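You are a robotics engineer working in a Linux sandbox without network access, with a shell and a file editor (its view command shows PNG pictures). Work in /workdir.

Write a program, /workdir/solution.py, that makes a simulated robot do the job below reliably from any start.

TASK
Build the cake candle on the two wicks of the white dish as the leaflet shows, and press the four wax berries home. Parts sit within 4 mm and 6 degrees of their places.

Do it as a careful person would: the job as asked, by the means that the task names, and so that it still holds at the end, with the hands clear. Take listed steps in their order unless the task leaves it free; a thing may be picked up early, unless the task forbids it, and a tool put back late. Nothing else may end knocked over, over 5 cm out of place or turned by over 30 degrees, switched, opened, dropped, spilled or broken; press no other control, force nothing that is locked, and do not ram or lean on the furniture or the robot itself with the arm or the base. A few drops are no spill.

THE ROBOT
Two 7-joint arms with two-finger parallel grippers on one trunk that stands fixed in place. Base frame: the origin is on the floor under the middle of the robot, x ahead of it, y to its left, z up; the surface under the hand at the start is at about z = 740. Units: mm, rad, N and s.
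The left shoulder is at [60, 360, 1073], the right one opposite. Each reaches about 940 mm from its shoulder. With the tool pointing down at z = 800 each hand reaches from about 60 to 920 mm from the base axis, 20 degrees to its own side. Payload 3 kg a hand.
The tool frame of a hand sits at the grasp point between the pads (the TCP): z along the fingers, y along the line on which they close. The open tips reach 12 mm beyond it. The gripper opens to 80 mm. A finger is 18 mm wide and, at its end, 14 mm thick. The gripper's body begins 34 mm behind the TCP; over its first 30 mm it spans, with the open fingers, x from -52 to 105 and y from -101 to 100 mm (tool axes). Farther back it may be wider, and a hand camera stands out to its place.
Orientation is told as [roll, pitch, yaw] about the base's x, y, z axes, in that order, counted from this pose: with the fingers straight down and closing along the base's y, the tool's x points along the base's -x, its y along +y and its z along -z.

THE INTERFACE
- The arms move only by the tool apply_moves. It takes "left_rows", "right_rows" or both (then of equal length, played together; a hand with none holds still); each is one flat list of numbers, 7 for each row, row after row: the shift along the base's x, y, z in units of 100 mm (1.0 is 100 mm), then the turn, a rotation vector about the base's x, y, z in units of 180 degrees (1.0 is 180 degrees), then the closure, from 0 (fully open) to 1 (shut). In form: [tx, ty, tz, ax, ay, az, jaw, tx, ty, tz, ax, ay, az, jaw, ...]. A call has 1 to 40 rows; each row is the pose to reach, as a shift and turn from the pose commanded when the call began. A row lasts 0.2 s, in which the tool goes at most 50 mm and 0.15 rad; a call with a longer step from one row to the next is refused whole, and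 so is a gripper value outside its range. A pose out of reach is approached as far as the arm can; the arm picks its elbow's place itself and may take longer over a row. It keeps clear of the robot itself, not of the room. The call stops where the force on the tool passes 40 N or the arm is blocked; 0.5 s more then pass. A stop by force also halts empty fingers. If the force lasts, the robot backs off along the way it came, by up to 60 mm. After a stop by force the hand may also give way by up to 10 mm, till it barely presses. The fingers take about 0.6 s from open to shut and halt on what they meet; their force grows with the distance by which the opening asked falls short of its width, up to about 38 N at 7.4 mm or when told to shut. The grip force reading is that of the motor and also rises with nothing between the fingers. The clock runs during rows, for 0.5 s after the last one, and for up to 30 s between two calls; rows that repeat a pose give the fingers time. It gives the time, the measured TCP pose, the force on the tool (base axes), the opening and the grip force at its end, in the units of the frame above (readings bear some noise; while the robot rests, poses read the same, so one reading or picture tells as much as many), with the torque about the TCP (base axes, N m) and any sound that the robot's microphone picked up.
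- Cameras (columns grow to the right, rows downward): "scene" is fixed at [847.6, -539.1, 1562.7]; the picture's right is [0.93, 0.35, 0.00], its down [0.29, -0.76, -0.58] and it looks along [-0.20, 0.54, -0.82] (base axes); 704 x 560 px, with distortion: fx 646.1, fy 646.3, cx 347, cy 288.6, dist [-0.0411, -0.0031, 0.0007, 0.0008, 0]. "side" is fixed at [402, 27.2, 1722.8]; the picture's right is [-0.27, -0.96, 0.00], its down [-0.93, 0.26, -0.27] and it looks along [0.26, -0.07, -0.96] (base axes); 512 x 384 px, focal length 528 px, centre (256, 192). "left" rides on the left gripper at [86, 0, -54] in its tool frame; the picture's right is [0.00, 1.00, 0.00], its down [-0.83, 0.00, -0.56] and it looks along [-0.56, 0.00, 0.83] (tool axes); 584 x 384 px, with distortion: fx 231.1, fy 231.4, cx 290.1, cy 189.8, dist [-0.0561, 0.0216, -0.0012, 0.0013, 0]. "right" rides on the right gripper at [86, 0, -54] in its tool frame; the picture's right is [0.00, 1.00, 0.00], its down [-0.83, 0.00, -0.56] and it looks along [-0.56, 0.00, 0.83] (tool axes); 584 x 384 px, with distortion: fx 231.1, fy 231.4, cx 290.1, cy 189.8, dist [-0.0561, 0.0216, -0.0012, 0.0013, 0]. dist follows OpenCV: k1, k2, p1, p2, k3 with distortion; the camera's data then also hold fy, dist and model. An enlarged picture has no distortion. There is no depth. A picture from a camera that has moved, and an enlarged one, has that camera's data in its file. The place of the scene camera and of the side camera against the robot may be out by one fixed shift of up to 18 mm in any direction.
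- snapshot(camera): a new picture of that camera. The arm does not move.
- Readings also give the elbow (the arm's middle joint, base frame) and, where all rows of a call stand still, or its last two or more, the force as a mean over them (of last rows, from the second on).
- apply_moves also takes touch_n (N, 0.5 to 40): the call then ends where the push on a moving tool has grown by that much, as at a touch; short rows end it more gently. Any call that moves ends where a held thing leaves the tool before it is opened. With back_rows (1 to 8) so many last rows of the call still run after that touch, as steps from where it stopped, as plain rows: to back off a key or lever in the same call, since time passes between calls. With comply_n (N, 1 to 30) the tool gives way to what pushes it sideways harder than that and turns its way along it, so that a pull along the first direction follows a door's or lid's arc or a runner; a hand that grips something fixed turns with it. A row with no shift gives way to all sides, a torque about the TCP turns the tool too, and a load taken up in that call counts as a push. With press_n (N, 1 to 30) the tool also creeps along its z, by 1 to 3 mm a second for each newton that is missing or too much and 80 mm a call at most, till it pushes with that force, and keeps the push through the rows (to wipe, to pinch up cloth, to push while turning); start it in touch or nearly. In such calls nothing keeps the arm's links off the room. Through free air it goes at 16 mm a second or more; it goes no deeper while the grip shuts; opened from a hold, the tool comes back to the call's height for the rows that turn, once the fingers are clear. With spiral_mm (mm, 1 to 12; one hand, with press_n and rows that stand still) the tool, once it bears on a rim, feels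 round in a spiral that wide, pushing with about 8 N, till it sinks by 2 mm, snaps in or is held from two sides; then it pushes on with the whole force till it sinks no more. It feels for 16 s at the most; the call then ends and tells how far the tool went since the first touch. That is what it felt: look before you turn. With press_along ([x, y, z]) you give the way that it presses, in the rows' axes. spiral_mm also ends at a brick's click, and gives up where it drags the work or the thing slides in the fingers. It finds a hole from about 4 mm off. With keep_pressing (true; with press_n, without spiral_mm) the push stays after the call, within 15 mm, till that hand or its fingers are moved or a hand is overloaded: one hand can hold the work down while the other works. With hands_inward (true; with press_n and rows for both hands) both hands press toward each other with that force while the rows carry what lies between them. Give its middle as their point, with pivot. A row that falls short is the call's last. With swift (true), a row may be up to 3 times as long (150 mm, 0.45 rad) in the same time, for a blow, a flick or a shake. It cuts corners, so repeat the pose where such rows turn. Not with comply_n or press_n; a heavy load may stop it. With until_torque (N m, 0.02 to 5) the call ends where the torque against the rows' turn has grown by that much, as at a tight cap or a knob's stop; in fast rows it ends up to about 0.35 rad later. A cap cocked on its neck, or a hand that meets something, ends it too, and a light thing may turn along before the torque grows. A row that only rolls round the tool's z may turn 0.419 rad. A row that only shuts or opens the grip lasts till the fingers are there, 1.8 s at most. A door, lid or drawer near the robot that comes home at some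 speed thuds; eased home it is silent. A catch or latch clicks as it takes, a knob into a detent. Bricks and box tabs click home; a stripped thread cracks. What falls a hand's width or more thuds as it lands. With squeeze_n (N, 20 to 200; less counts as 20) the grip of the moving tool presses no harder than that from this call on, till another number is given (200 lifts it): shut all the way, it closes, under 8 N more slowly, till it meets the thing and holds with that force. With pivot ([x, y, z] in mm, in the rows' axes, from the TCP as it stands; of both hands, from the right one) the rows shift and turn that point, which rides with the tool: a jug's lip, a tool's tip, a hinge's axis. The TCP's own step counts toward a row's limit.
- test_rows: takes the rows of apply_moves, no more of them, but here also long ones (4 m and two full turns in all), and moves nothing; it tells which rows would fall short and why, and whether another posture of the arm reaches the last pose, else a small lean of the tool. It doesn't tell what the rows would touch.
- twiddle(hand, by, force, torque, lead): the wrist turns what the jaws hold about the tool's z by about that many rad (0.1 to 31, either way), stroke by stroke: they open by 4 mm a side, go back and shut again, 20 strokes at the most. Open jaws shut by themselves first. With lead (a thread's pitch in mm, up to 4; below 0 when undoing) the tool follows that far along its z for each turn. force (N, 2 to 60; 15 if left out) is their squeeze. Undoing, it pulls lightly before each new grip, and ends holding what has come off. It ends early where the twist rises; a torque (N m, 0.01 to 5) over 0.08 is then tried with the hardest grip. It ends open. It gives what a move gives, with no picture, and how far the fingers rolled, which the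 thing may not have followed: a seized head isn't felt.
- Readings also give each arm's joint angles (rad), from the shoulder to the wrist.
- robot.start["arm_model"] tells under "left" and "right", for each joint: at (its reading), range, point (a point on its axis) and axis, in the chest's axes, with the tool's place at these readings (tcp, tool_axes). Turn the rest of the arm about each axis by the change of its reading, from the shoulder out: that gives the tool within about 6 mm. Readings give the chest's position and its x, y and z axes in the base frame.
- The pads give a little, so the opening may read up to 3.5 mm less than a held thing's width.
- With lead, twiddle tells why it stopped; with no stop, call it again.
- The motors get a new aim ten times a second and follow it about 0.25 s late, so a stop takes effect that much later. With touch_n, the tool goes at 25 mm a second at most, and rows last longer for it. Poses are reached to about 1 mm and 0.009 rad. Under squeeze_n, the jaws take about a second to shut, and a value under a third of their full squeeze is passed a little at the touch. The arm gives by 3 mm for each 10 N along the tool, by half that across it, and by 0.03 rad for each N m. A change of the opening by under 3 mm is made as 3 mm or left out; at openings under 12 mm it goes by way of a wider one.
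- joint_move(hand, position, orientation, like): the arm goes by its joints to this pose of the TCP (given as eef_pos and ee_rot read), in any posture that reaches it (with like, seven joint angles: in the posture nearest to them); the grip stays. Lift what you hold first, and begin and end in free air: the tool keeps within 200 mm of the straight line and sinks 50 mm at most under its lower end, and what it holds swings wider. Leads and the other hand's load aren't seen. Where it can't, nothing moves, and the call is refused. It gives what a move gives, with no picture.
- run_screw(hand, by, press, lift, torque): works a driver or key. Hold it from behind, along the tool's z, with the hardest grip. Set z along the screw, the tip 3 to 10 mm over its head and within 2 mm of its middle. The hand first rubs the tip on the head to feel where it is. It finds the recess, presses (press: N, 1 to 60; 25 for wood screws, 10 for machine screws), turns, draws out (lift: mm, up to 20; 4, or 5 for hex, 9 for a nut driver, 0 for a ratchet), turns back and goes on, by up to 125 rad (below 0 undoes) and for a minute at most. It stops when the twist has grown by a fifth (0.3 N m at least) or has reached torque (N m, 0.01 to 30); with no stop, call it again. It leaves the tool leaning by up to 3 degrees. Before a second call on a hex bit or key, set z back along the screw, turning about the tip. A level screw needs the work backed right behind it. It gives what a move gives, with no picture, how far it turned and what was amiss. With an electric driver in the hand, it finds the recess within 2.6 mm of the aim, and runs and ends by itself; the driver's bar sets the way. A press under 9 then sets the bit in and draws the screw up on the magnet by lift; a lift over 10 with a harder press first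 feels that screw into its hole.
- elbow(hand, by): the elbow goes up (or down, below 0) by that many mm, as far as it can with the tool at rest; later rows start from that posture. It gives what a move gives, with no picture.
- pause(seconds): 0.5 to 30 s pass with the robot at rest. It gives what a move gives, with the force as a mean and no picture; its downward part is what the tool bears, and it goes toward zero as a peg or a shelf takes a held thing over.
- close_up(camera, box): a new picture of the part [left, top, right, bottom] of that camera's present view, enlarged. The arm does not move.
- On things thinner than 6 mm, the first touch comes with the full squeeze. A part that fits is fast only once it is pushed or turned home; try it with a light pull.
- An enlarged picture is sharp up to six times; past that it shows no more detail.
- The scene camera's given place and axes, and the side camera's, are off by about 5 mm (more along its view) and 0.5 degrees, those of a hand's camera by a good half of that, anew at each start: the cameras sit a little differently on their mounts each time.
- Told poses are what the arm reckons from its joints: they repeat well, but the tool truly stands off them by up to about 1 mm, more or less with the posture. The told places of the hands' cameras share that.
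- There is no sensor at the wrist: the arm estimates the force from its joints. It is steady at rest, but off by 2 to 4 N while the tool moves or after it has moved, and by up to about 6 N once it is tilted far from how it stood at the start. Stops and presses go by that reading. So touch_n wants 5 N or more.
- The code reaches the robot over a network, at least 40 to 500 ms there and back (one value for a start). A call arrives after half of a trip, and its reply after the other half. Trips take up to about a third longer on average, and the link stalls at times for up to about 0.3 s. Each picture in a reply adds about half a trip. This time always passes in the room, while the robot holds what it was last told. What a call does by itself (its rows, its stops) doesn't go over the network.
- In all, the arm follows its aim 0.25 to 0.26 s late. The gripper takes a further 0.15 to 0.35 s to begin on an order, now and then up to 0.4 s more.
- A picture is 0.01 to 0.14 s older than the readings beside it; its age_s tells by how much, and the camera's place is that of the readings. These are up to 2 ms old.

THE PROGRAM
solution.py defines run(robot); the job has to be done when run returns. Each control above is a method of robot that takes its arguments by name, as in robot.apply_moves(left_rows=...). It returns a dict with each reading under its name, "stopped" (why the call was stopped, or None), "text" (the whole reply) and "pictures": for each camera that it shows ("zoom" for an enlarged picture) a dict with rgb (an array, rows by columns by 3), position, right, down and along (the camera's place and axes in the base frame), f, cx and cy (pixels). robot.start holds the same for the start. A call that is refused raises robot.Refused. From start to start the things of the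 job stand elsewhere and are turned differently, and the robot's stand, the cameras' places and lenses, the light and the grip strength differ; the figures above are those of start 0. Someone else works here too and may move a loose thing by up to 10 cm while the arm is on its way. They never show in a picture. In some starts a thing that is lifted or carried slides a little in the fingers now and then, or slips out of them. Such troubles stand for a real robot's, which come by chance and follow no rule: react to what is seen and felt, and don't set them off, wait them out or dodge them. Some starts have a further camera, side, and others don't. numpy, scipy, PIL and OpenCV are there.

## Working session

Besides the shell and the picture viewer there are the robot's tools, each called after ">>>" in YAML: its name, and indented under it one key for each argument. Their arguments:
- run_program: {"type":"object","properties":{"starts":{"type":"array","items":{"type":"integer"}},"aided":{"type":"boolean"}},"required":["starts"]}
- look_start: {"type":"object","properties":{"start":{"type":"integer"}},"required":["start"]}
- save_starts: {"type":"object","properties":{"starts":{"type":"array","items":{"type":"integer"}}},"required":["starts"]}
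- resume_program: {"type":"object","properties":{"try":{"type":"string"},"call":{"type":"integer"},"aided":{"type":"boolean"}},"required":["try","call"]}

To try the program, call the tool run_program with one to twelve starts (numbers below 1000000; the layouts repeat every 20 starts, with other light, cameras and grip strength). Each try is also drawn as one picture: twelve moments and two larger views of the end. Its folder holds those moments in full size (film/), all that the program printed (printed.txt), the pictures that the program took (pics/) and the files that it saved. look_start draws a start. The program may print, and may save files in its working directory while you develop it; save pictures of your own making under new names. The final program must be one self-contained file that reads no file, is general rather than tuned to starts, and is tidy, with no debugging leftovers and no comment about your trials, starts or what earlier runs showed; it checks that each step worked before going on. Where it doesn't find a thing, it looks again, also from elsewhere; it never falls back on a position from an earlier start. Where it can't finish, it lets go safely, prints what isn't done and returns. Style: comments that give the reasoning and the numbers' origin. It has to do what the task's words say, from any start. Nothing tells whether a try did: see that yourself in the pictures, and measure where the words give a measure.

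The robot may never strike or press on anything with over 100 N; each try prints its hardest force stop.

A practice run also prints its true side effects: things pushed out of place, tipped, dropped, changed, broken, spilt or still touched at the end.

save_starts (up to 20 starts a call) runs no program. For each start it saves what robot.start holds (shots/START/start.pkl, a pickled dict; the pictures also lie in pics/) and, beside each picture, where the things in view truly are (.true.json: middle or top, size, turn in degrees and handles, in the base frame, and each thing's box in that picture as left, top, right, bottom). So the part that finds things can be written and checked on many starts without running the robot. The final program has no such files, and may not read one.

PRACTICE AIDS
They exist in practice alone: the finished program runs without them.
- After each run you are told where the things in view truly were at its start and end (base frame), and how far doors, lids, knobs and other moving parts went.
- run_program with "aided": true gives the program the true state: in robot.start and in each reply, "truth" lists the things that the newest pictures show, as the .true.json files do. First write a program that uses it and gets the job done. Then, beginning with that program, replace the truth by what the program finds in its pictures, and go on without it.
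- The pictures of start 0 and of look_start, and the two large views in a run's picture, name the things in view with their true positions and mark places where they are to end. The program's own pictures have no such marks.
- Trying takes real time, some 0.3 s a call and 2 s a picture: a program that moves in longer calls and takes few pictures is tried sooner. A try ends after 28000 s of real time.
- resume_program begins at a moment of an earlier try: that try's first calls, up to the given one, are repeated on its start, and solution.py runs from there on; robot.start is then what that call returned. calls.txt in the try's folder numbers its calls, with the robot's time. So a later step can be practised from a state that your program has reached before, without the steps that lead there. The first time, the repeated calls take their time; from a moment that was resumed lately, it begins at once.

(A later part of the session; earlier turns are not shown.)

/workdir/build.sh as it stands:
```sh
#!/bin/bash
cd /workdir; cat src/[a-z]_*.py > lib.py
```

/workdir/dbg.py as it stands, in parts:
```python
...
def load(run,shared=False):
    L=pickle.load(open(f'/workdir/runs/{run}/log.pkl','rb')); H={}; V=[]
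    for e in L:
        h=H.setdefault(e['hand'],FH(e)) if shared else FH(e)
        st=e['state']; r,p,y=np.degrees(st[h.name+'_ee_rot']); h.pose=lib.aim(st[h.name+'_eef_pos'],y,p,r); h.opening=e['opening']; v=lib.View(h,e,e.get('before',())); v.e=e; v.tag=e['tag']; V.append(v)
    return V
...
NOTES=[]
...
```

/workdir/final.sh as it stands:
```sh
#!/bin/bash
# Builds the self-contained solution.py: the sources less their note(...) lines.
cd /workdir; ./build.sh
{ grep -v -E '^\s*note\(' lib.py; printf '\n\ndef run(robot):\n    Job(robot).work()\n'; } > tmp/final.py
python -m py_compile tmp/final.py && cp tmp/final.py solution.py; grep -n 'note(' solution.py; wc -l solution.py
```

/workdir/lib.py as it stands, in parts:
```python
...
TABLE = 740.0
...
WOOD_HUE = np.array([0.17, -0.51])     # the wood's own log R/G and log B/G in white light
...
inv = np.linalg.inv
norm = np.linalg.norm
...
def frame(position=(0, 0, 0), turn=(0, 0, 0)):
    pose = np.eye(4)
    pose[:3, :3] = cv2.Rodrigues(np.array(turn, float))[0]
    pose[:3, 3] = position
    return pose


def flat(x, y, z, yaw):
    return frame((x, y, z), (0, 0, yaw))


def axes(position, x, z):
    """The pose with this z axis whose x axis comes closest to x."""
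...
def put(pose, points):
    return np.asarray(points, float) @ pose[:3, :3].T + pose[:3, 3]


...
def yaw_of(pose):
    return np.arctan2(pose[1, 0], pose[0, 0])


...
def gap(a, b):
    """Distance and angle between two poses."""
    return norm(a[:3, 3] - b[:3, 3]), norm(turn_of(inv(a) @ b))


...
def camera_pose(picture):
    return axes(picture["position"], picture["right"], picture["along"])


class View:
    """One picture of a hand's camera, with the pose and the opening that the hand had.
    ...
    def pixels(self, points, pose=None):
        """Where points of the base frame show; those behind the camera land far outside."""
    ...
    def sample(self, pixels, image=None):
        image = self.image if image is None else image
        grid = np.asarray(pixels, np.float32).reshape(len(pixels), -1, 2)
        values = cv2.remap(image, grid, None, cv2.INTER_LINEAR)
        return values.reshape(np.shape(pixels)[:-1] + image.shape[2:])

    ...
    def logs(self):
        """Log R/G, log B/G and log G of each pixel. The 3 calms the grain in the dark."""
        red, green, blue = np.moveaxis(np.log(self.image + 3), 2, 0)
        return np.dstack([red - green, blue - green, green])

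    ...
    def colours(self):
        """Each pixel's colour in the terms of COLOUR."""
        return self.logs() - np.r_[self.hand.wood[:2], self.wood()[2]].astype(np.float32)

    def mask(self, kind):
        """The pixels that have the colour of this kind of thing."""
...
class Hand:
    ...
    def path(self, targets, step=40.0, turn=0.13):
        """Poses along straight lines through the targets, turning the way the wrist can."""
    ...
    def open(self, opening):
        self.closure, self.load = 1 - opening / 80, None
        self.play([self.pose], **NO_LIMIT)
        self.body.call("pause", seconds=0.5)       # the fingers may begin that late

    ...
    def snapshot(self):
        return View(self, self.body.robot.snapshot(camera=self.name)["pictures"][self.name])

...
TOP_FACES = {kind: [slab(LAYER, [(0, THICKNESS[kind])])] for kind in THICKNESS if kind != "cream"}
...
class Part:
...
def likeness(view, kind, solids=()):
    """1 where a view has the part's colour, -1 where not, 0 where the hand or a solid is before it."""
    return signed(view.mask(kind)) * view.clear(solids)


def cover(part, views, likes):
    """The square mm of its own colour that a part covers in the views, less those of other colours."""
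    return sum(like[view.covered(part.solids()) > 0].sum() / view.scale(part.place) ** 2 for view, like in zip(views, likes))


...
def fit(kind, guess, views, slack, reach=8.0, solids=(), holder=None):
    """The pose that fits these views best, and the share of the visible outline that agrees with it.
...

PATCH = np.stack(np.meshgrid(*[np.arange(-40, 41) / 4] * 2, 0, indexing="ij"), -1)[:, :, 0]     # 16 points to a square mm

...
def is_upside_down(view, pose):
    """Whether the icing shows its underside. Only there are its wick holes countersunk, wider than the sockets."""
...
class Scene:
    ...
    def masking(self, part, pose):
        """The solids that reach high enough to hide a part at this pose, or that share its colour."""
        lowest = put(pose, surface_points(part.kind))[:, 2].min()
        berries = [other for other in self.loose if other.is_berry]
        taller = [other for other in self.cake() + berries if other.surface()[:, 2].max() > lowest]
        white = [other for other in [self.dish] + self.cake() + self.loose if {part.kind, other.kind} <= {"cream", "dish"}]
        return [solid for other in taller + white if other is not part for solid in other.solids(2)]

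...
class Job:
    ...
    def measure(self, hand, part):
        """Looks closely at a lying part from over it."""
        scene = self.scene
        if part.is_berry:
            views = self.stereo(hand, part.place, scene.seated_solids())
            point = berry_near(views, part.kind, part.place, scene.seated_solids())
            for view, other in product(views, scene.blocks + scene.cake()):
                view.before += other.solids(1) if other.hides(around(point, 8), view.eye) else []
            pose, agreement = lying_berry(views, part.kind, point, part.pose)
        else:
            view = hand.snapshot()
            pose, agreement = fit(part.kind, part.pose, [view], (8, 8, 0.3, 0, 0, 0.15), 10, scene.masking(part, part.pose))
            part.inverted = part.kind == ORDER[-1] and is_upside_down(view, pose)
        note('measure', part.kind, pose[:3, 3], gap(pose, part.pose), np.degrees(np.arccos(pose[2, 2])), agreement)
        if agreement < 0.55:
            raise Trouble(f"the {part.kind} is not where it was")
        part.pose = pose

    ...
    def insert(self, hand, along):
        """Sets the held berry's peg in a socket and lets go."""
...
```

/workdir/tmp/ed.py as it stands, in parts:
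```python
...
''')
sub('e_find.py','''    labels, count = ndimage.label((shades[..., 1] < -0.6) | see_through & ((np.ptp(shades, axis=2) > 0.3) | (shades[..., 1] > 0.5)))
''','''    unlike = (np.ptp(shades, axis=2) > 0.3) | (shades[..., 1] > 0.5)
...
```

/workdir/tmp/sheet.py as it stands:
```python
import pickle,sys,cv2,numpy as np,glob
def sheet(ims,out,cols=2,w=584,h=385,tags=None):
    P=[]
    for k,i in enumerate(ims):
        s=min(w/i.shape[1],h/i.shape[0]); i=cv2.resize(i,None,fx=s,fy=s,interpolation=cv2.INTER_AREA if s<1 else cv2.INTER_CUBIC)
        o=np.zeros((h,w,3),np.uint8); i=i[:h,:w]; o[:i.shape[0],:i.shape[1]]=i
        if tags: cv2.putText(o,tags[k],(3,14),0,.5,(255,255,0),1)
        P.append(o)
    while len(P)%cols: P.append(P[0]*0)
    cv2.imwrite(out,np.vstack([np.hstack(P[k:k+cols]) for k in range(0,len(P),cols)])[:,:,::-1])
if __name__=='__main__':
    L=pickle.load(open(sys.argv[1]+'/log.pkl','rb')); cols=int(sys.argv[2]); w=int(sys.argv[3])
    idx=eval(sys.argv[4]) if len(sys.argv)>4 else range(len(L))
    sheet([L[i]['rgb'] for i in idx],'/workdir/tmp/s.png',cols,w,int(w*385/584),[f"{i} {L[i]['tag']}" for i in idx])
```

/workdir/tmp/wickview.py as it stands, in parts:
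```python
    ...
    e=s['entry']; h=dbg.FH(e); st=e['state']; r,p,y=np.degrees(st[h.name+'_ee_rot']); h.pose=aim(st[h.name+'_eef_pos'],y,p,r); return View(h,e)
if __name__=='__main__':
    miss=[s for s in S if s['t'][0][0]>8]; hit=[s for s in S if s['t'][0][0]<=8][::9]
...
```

View /workdir/tmp/s.png

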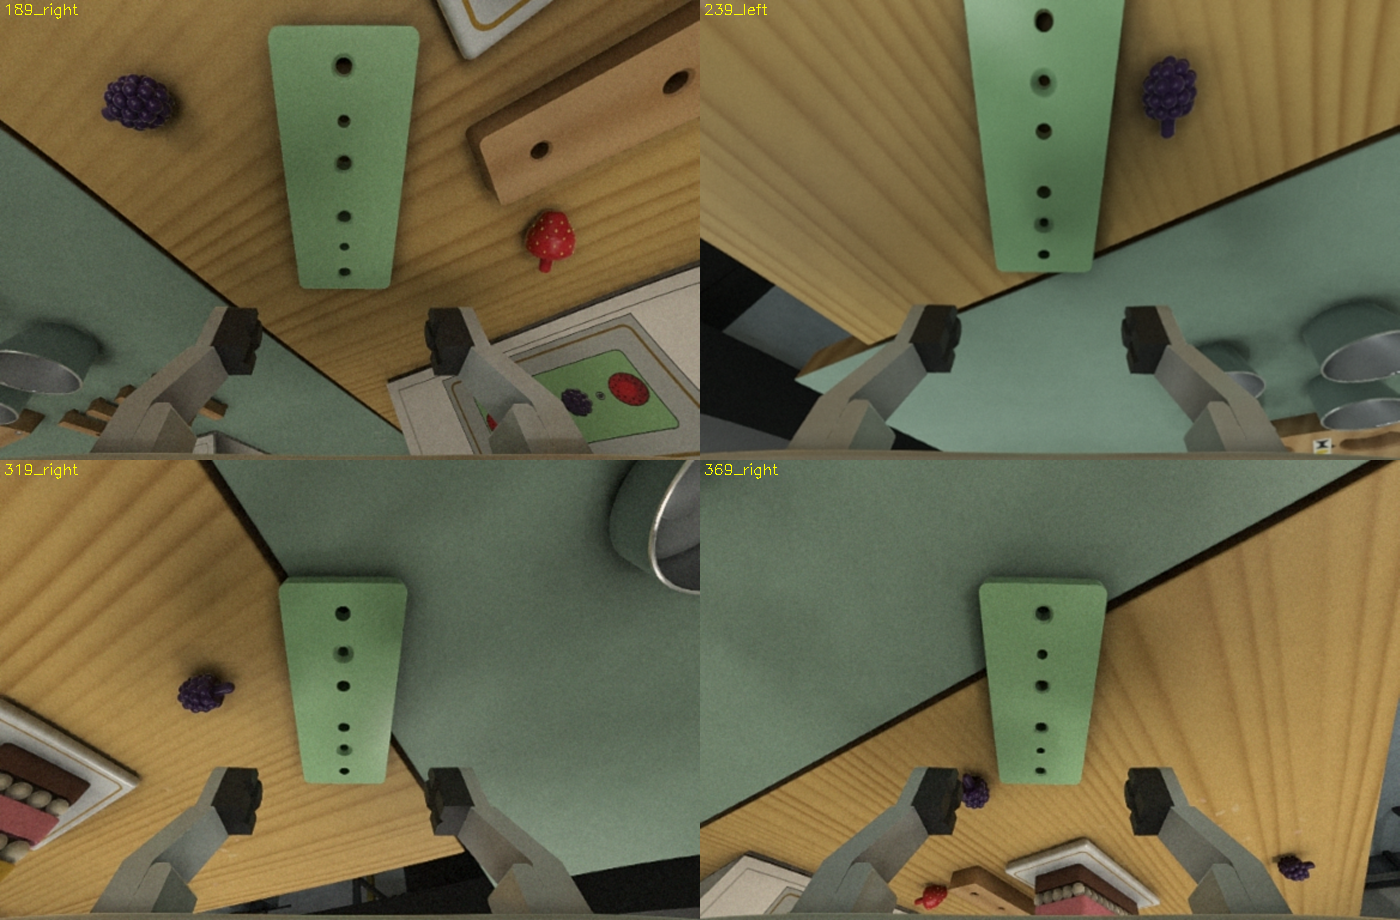

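```bash
cd /workdir; cat > tmp/flip.py <<'E'
import sys; sys.path.insert(0,'/workdir'); sys.path.insert(0,'/workdir/tmp')
import dbg,lib,cv2,json,numpy as np
from lib import *
def view(path):
    d=json.load(open(path+'.json')); d['rgb']=cv2.imread(path+'.png')[:,:,::-1].copy()
    h=type('H',(),{})(); h.opening=63; h.body=type('B',(),{'hands':[]})
    h.mount=axes((86,0,-54),(0,1,0),(-.56,0,.83)); h.pose=camera_pose(d)@inv(h.mount); h.wood=np.r_[WOOD_HUE+(.1,-.3),4.6]
    v=View(h,d); l=v.logs()[::3,::3].reshape(-1,3); w=(l[:,0]>.12)&(l[:,0]<.5)&(l[:,1]<-.4); h.wood=np.median(l[w],0); return v
if __name__=='__main__':
    v=view('runs/079_start407/pics/189_right')
    p,a=fit('green',flat(763,-22,TABLE,np.radians(147)),[v],(8,8,.3,0,0,.15),10)
    print(p[:3,3],a,is_upside_down(v,p),dbg.NOTES[-1])
    T=[]
    for al in (-30,30,-13,13):
        g=v.sample(v.pixels(put(p,PATCH+(al,0,11))))[...,1]; r=norm(PATCH,axis=2); m=np.median(g[(r>6)&(r<8)])
        T.append(np.vstack([np.clip(g/m*150,0,255),((r<6)&(g<.88*m))*255]))
    cv2.imwrite('tmp/s.png',cv2.resize(np.hstack(T).astype(np.uint8),None,fx=3,fy=3))
E
python tmp/flip.py; sed -n 140,175p runs/079_start407/calls.txt | awk '{printf "%s:%s:%s ", $1,$2,substr($4,1,5)}'; grep -n "inverted" src/*.py
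```

```text
[763.77903123 -20.28184556 739.99963221] 0.15454545454545454 False -1 c0 mouths [0.31 0.00 22.9 0.00]
140:265.1:apply 141:265.6:snaps 142:267.5:apply 143:271.2:apply 144:272.8:apply 145:274.2:pause 146:276.0:apply 147:276.4:snaps 148:277.4:test_ 149:278.5:apply 150:282.3:apply 151:282.7:test_ 152:283.3:test_ 153:284.4:apply 154:289.1:apply 155:289.6:snaps 156:290.4:test_ 157:290.9:test_ 158:292.2:apply 159:293.9:apply 160:294.4:snaps 161:295.9:apply 162:299.9:apply 163:301.0:apply 164:302.7:apply 165:304.2:pause 166:305.7:apply 167:306.2:snaps 168:307.1:test_ 169:308.7:apply 170:314.2:apply 171:316.9:apply 172:317.5:test_ 173:318.7:apply 174:324.0:apply 175:325.8:apply src/d_fit.py:47:    inverted: bool = False     # only the icing has a wrong way up
src/g_job.py:185:            part.inverted = part.kind == ORDER[-1] and is_upside_down(view, pose)
src/g_job.py:511:        elif layer.inverted:
```

```bash
cd /workdir; cat > tmp/flip2.py <<'E'
from flip import *
from sheet import sheet
ims=[]
for n in('184_right','189_right'):
    v=view('runs/079_start407/pics/'+n); print(v.hand.wood, v.eye, np.median(v.colours[80:200,280:300].reshape(-1,3),0))
    o=v.rgb.copy(); g=flat(763,-22,TABLE,np.radians(147))
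    for q in v.pixels(put(g,TOP_FACES['green'][0])): cv2.circle(o,tuple(np.round(q).astype(int)),1,(255,0,0),-1)
    ims+=[o,np.dstack([v.mask('green').astype(np.uint8)*255]*3)]
sheet(ims,'tmp/s.png',2,584,385)
E
cd tmp; sed -i "s#json.load(open(path#json.load(open('/workdir/'+path#; s#cv2.imread(path#cv2.imread('/workdir/'+path#" flip.py; cd ..; PYTHONPATH=tmp python tmp/flip2.py
```

```text
Traceback (most recent call last):
  File "/workdir/tmp/flip2.py", line 1, in <module>
    from flip import *
  File "/workdir/tmp/flip.py", line 2, in <module>
    import dbg,lib,cv2,json,numpy as np
  File "/workdir/dbg.py", line 3, in <module>
    import lib
  File "/workdir/lib.py", line 19, in <module>
    import cv2
ModuleNotFoundError: No module named 'cv2'
```

View /workdir/tmp/s.png

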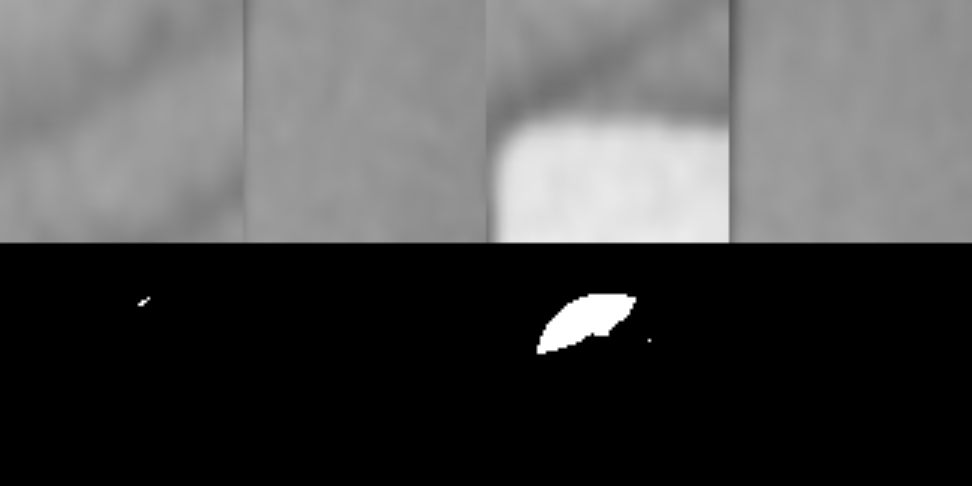

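```bash
cd /workdir; python tmp/flip2.py
```

```text
[ 0.2336607 -0.5647278  4.5913267] [679.5  32.6 859.1] [-0.46319532  0.18683243  0.20225406]
[ 0.23352861 -0.5699587   4.546316  ] [669.8  22.9 858.9] [-0.4599409   0.19157529  0.20107102]
```

View /workdir/tmp/s.png

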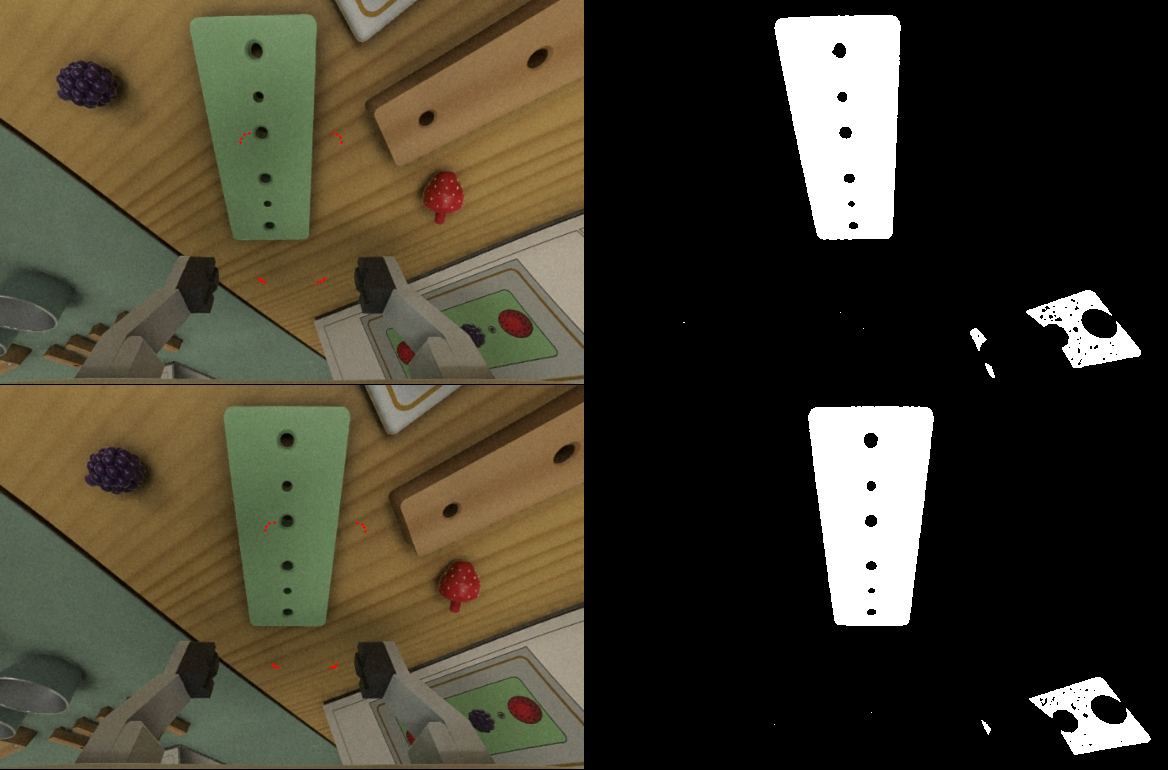

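```bash
cd /workdir; cp lib.py tmp/lib_v2.py; python - <<'E'
import sys; sys.path.insert(0,'tmp'); from sub import sub
sub('e_find.py','''PATCH = np.stack(''','''def lying_layer(view, layer, solids):
    """The pose of a layer near where it was, and how well it agrees.

    Its long sides still agree when it has been moved along them, so it is also tried at the place
    along that line where it covers most of its colour.
    """
    slack, likes = (8, 8, 0.3, 0, 0, 0.15), [likeness(view, layer.kind, solids)]
    first = fit(layer.kind, layer.pose, [view], slack, 10, solids)
    places = [first[0] @ frame((shift, 0, 0)) for shift in range(-100, 101, 4)]
    fullest = max(places, key=lambda pose: cover(Part(layer.kind, pose), [view], likes))
    second = fit(layer.kind, fullest, [view], slack, 10, solids)
    return second if second[1] > first[1] + 0.05 else first


PATCH = np.stack(''')
sub('g_job.py','''fit(part.kind, part.pose, [view], (8, 8, 0.3, 0, 0, 0.15), 10, scene.masking(part, part.pose))''','''lying_layer(view, part, scene.masking(part, part.pose))''')
E
./build.sh; cat > tmp/flip3.py <<'E'
from flip import *
import glob,re,time
for n in('184_right','189_right'):
    v=view('runs/079_start407/pics/'+n); g=Part('green',flat(763,-22,TABLE,np.radians(147)))
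    p0,a0=fit('green',g.pose,[v],(8,8,.3,0,0,.15),10); p,a=lying_layer(v,g,[]); print(n,p0[:2,3].round(1),round(a0,2),'->',p[:2,3].round(1),np.degrees(yaw_of(p)).round(),round(a,2),is_upside_down(v,p))
# logged close looks, with the guess put off lengthwise
rng=np.random.default_rng(0); R=[]
for run in sorted(glob.glob('runs/07[45]*'))[::1]:
    V=dbg.load(run[5:])
    for l in open(run+'/notes.txt'):
        m=re.match(r'(\d+) c\d+ measure (brown|cream|pink|yellow|green) \[(\S+) (\S+) (\S+)\] \[(\S+) \S+\] (\S+) (\S+)',l)
        if not m or float(m[7])>1 or float(m[8])<.8 or float(m[6])>3: continue
        v=V[int(m[1])]; kind=m[2]; true=flat(float(m[3]),float(m[4]),TABLE,yaw_of(v.tool))
        true=fit(kind,true,[v],(8,8,.3,0,0,.15),10)[0]
        for s in (0,rng.choice([-1,1])*rng.uniform(8,30),rng.choice([-1,1])*rng.uniform(30,80)):
            g=Part(kind,true@flat(s,rng.uniform(-4,4)*(s!=0),0,rng.uniform(-.05,.05)*(s!=0)))
            p0,a0=fit(kind,g.pose,[v],(8,8,.3,0,0,.15),10); t=time.time(); p,a=lying_layer(v,g,[])
            R.append((s,gap(p0,true)[0],a0,gap(p,true)[0],a,time.time()-t))
            if R[-1][3]>2 and a>.55: print(run,m[1],kind,np.round(R[-1],2))
R=np.array(R)
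for name,k in(('still',R[:,0]==0),('moved',R[:,0]!=0)):
    r=R[k]; print(name,len(r),'old wrong&accepted',((r[:,1]>2)&(r[:,2]>.55)).sum(),'new wrong&accepted',((r[:,3]>2)&(r[:,4]>.55)).sum(),'new refused',(r[:,4]<=.55).sum(),'s',r[:,5].mean().round(2))
E
timeout 560 python tmp/flip3.py; python - <<'E'
import glob,re,numpy as np
for f in sorted(glob.glob('/workdir/runs/*/notes.txt')):
    P=[list(map(float,m)) for m in re.findall(r'slab dish \S+ \[(\S+) (\S+)\]',open(f).read())]
    if P and np.ptp(P,axis=0).max()>12: print('dish moved?',f,P[0],P[-1])
E
```

```text
184_right [755.1 -33.2] 0.59 -> [715.9  -8.4] 148.0 1.0 False
189_right [763.8 -20.3] 0.15 -> [718.   -5.1] 147.0 0.29 False
still 106 old wrong&accepted 0 new wrong&accepted 0 new refused 1 s 0.13
moved 212 old wrong&accepted 57 new wrong&accepted 0 new refused 2 s 0.13
dish moved? /workdir/runs/050_start87/notes.txt [648.0, 132.0] [657.0, 132.0]
```

```bash
cd /workdir; cat > solution.py <<'E'
def run(robot):
    print({k:v for k,v in robot.start.items() if k.startswith(('left_','right_','stopped','heard')) and 'angles' not in k and 'elbow' not in k})
    for c in ('left','right','scene'): robot.snapshot(camera=c)
    r=robot.pause(seconds=2); print(r['right_gripper_width'],r['right_finger_force'],r['right_wrist_force'])
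E
sed -n 214,227p runs/079_start407/calls.txt
```

```text
214 409.4 s apply_moves
215 414.7 s apply_moves
216 416.4 s apply_moves
217 417.0 s test_rows
218 418.2 s apply_moves
219 423.7 s apply_moves
220 425.0 s apply_moves
221 427.2 s apply_moves
222 430.5 s apply_moves
223 431.7 s apply_moves
224 434.4 s apply_moves
225 435.8 s pause
226 437.6 s apply_moves
227 439.0 s pause
```

>>> resume_program:
  try: "079_start407"
  call: 225

```text
start 407: the program ran to its end; ended at 441 s after 4 calls; force stops 0; side effects: cc icing is still touched; picture: runs/080_start407/film.png
truly, at the start (base frame, mm): wicked cake dish middle [649.0, 135.0, 787.0], turned -85.0 degrees; brown wax sponge middle [748.0, 340.0, 747.0], turned 138.0 degrees; wax cream layer middle [509.0, 87.0, 745.0], turned 4.0 degrees; pink wax sponge middle [487.0, -20.0, 747.0], turned 157.0 degrees; wax cream layer middle [474.0, 309.0, 745.0], turned 60.0 degrees; yellow wax sponge middle [589.0, 316.0, 747.0], turned -78.0 degrees; green wax icing middle [763.0, -22.0, 746.0], turned 147.0 degrees; wax strawberry middle [796.0, 66.0, 750.0], turned -141.0 degrees; wax blackberry middle [465.0, 185.0, 749.0], turned 172.0 degrees; wax blackberry middle [644.0, -54.0, 749.0], turned -107.0 degrees; wax strawberry middle [765.0, 253.0, 750.0], turned -19.0 degrees; red tape gun middle [604.0, 475.0, 769.0], turned 0.0 degrees; unwicked tin middle [620.0, -350.0, 753.0], turned -90.0 degrees; brown carton right bottom flap middle [490.0, 655.0, 744.0], turned to -0.0 degrees (shut 90.0, open 0.0); brown carton right wall middle [570.0, 655.0, 744.0], turned to 2.0 degrees (shut 90.0, open 0.0); brown carton back bottom flap middle [486.0, 685.0, 750.0], turned to 0.0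 degrees (shut 90.0, open 0.0)
truly, at the end (base frame, mm): wicked cake dish middle [648.0, 134.0, 787.0], turned -85.0 degrees; brown wax sponge middle [648.0, 134.0, 756.0], turned 95.0 degrees; wax cream layer middle [648.0, 133.0, 768.0], turned -84.0 degrees; pink wax sponge middle [647.0, 135.0, 780.0], turned -85.0 degrees; wax cream layer middle [648.0, 133.0, 792.0], turned -84.0 degrees; yellow wax sponge middle [648.0, 134.0, 804.0], turned -85.0 degrees; green wax icing middle [659.0, 5.0, 937.0], turned -79.0 degrees; wax strawberry middle [796.0, 66.0, 750.0], turned -141.0 degrees; wax blackberry middle [465.0, 185.0, 749.0], turned 172.0 degrees; wax blackberry middle [644.0, -54.0, 749.0], turned -107.0 degrees; wax strawberry middle [765.0, 253.0, 750.0], turned -19.0 degrees; berry block middle [740.0, 135.0, 748.0], turned -90.0 degrees; unwicked tin middle [620.0, -258.0, 753.0], turned -90.0 degrees; unwicked tin middle [712.0, -258.0, 753.0], turned -90.0 degrees; wick bar middle [817.0, -238.0, 745.0], turned 0.0 degrees; cake candle leaflet middle [962.0, 144.0, 873.0], turned -84.0 degrees
truly, parts that move: brown carton right bottom flap turns from 90 (shut) to 0 (open) degrees: -0 at the start, -0 to -0 on the way, -0 at the end; brown carton right wall turns from 90 (shut) to 0 (open) degrees: 2 at the start, 2 to 2 on the way, 2 at the end; brown carton back bottom flap turns from 90 (shut) to 0 (open) degrees: 0 at the start, 0 to 0 on the way, 0 at the end; brown carton back wall turns from 90 (shut) to 0 (open) degrees: 178 at the start, 178 to 178 on the way, 178 at the end; brown carton right top flap turns from 90 (shut) to 0 (open) degrees: -0 at the start, -0 to -0 on the way, -0 at the end; brown carton back top flap turns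 from 90 (shut) to 0 (open) degrees: 0 at the start, 0 to 0 on the way, 0 at the end
{'stopped': None, 'left_eef_pos': [656.3, 21.4, 903.0], 'left_ee_rot': [-0.031, 1.372, 1.719], 'left_wrist_force': [4.4, 0.1, -0.3], 'left_mean force': [4.42, 0.16, -0.4], 'left_moment': [0.1, -0.07, -0.39], 'left_gripper_width': 49.5, 'left_finger_force': 29.2, 'right_eef_pos': [660.6, -3.4, 873.4], 'right_ee_rot': [-1.009, 1.564, -2.403], 'right_wrist_force': [2.9, 0.6, 5.5], 'right_mean force': [2.88, 0.59, 5.46], 'right_moment': [-0.51, -0.35, 0.48], 'right_gripper_width': 0.0, 'right_finger_force': 0.1}
0.0 0.1 [3.0, 0.6, 5.4]
```

```bash
cd /workdir; cp tmp/final_v2.py solution.py; ls runs/080_start407/pics/*.png | tail -4; python - <<'E'
import sys,glob; sys.path.insert(0,'tmp'); from sheet import sheet; import cv2
n=sorted(glob.glob('runs/080_start407/pics/*.png'))[-3:]+['runs/079_start407/pics/246_left.png']
sheet([cv2.imread(x)[:,:,::-1] for x in n],'tmp/s.png',2,600,395,[x[-14:] for x in n])
E
```

```text
runs/080_start407/pics/263_left.png
runs/080_start407/pics/264_right.png
runs/080_start407/pics/265_scene.png
```

View /workdir/tmp/s.png

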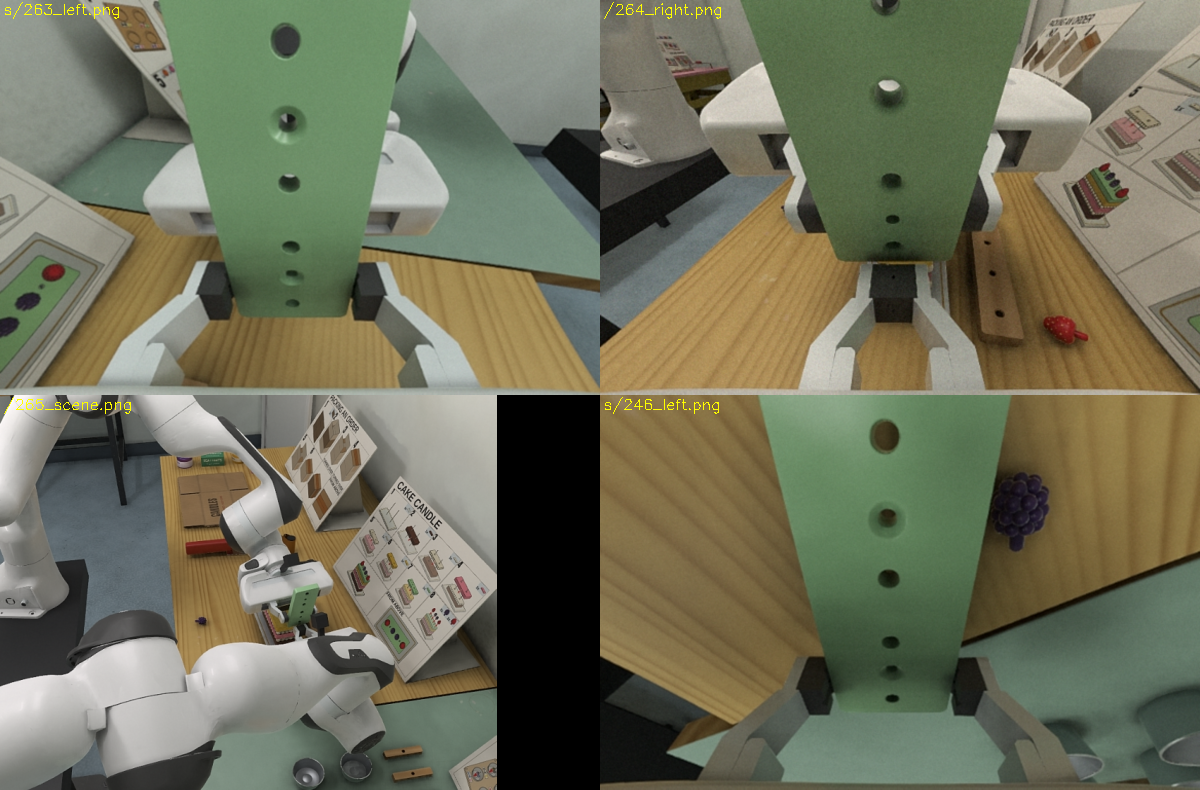

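```bash
cd /workdir; ./final.sh; python tmp/unused.py; diff solution.py tmp/final_v2.py; cp solution.py tmp/final_v3.py
```

```text
1944 solution.py
undefined set()
879,892d878
< def lying_layer(view, layer, solids):
<     """The pose of a layer near where it was, and how well it agrees.
< 
<     Its long sides still agree when it has been moved along them, so it is also tried at the place
<     along that line where it covers most of its colour.
<     """
<     slack, likes = (8, 8, 0.3, 0, 0, 0.15), [likeness(view, layer.kind, solids)]
<     first = fit(layer.kind, layer.pose, [view], slack, 10, solids)
<     places = [first[0] @ frame((shift, 0, 0)) for shift in range(-100, 101, 4)]
<     fullest = max(places, key=lambda pose: cover(Part(layer.kind, pose), [view], likes))
<     second = fit(layer.kind, fullest, [view], slack, 10, solids)
<     return second if second[1] > first[1] + 0.05 else first
< 
< 
1362c1348
<             pose, agreement = lying_layer(view, part, scene.masking(part, part.pose))
---
>             pose, agreement = fit(part.kind, part.pose, [view], (8, 8, 0.3, 0, 0, 0.15), 10, scene.masking(part, part.pose))
```

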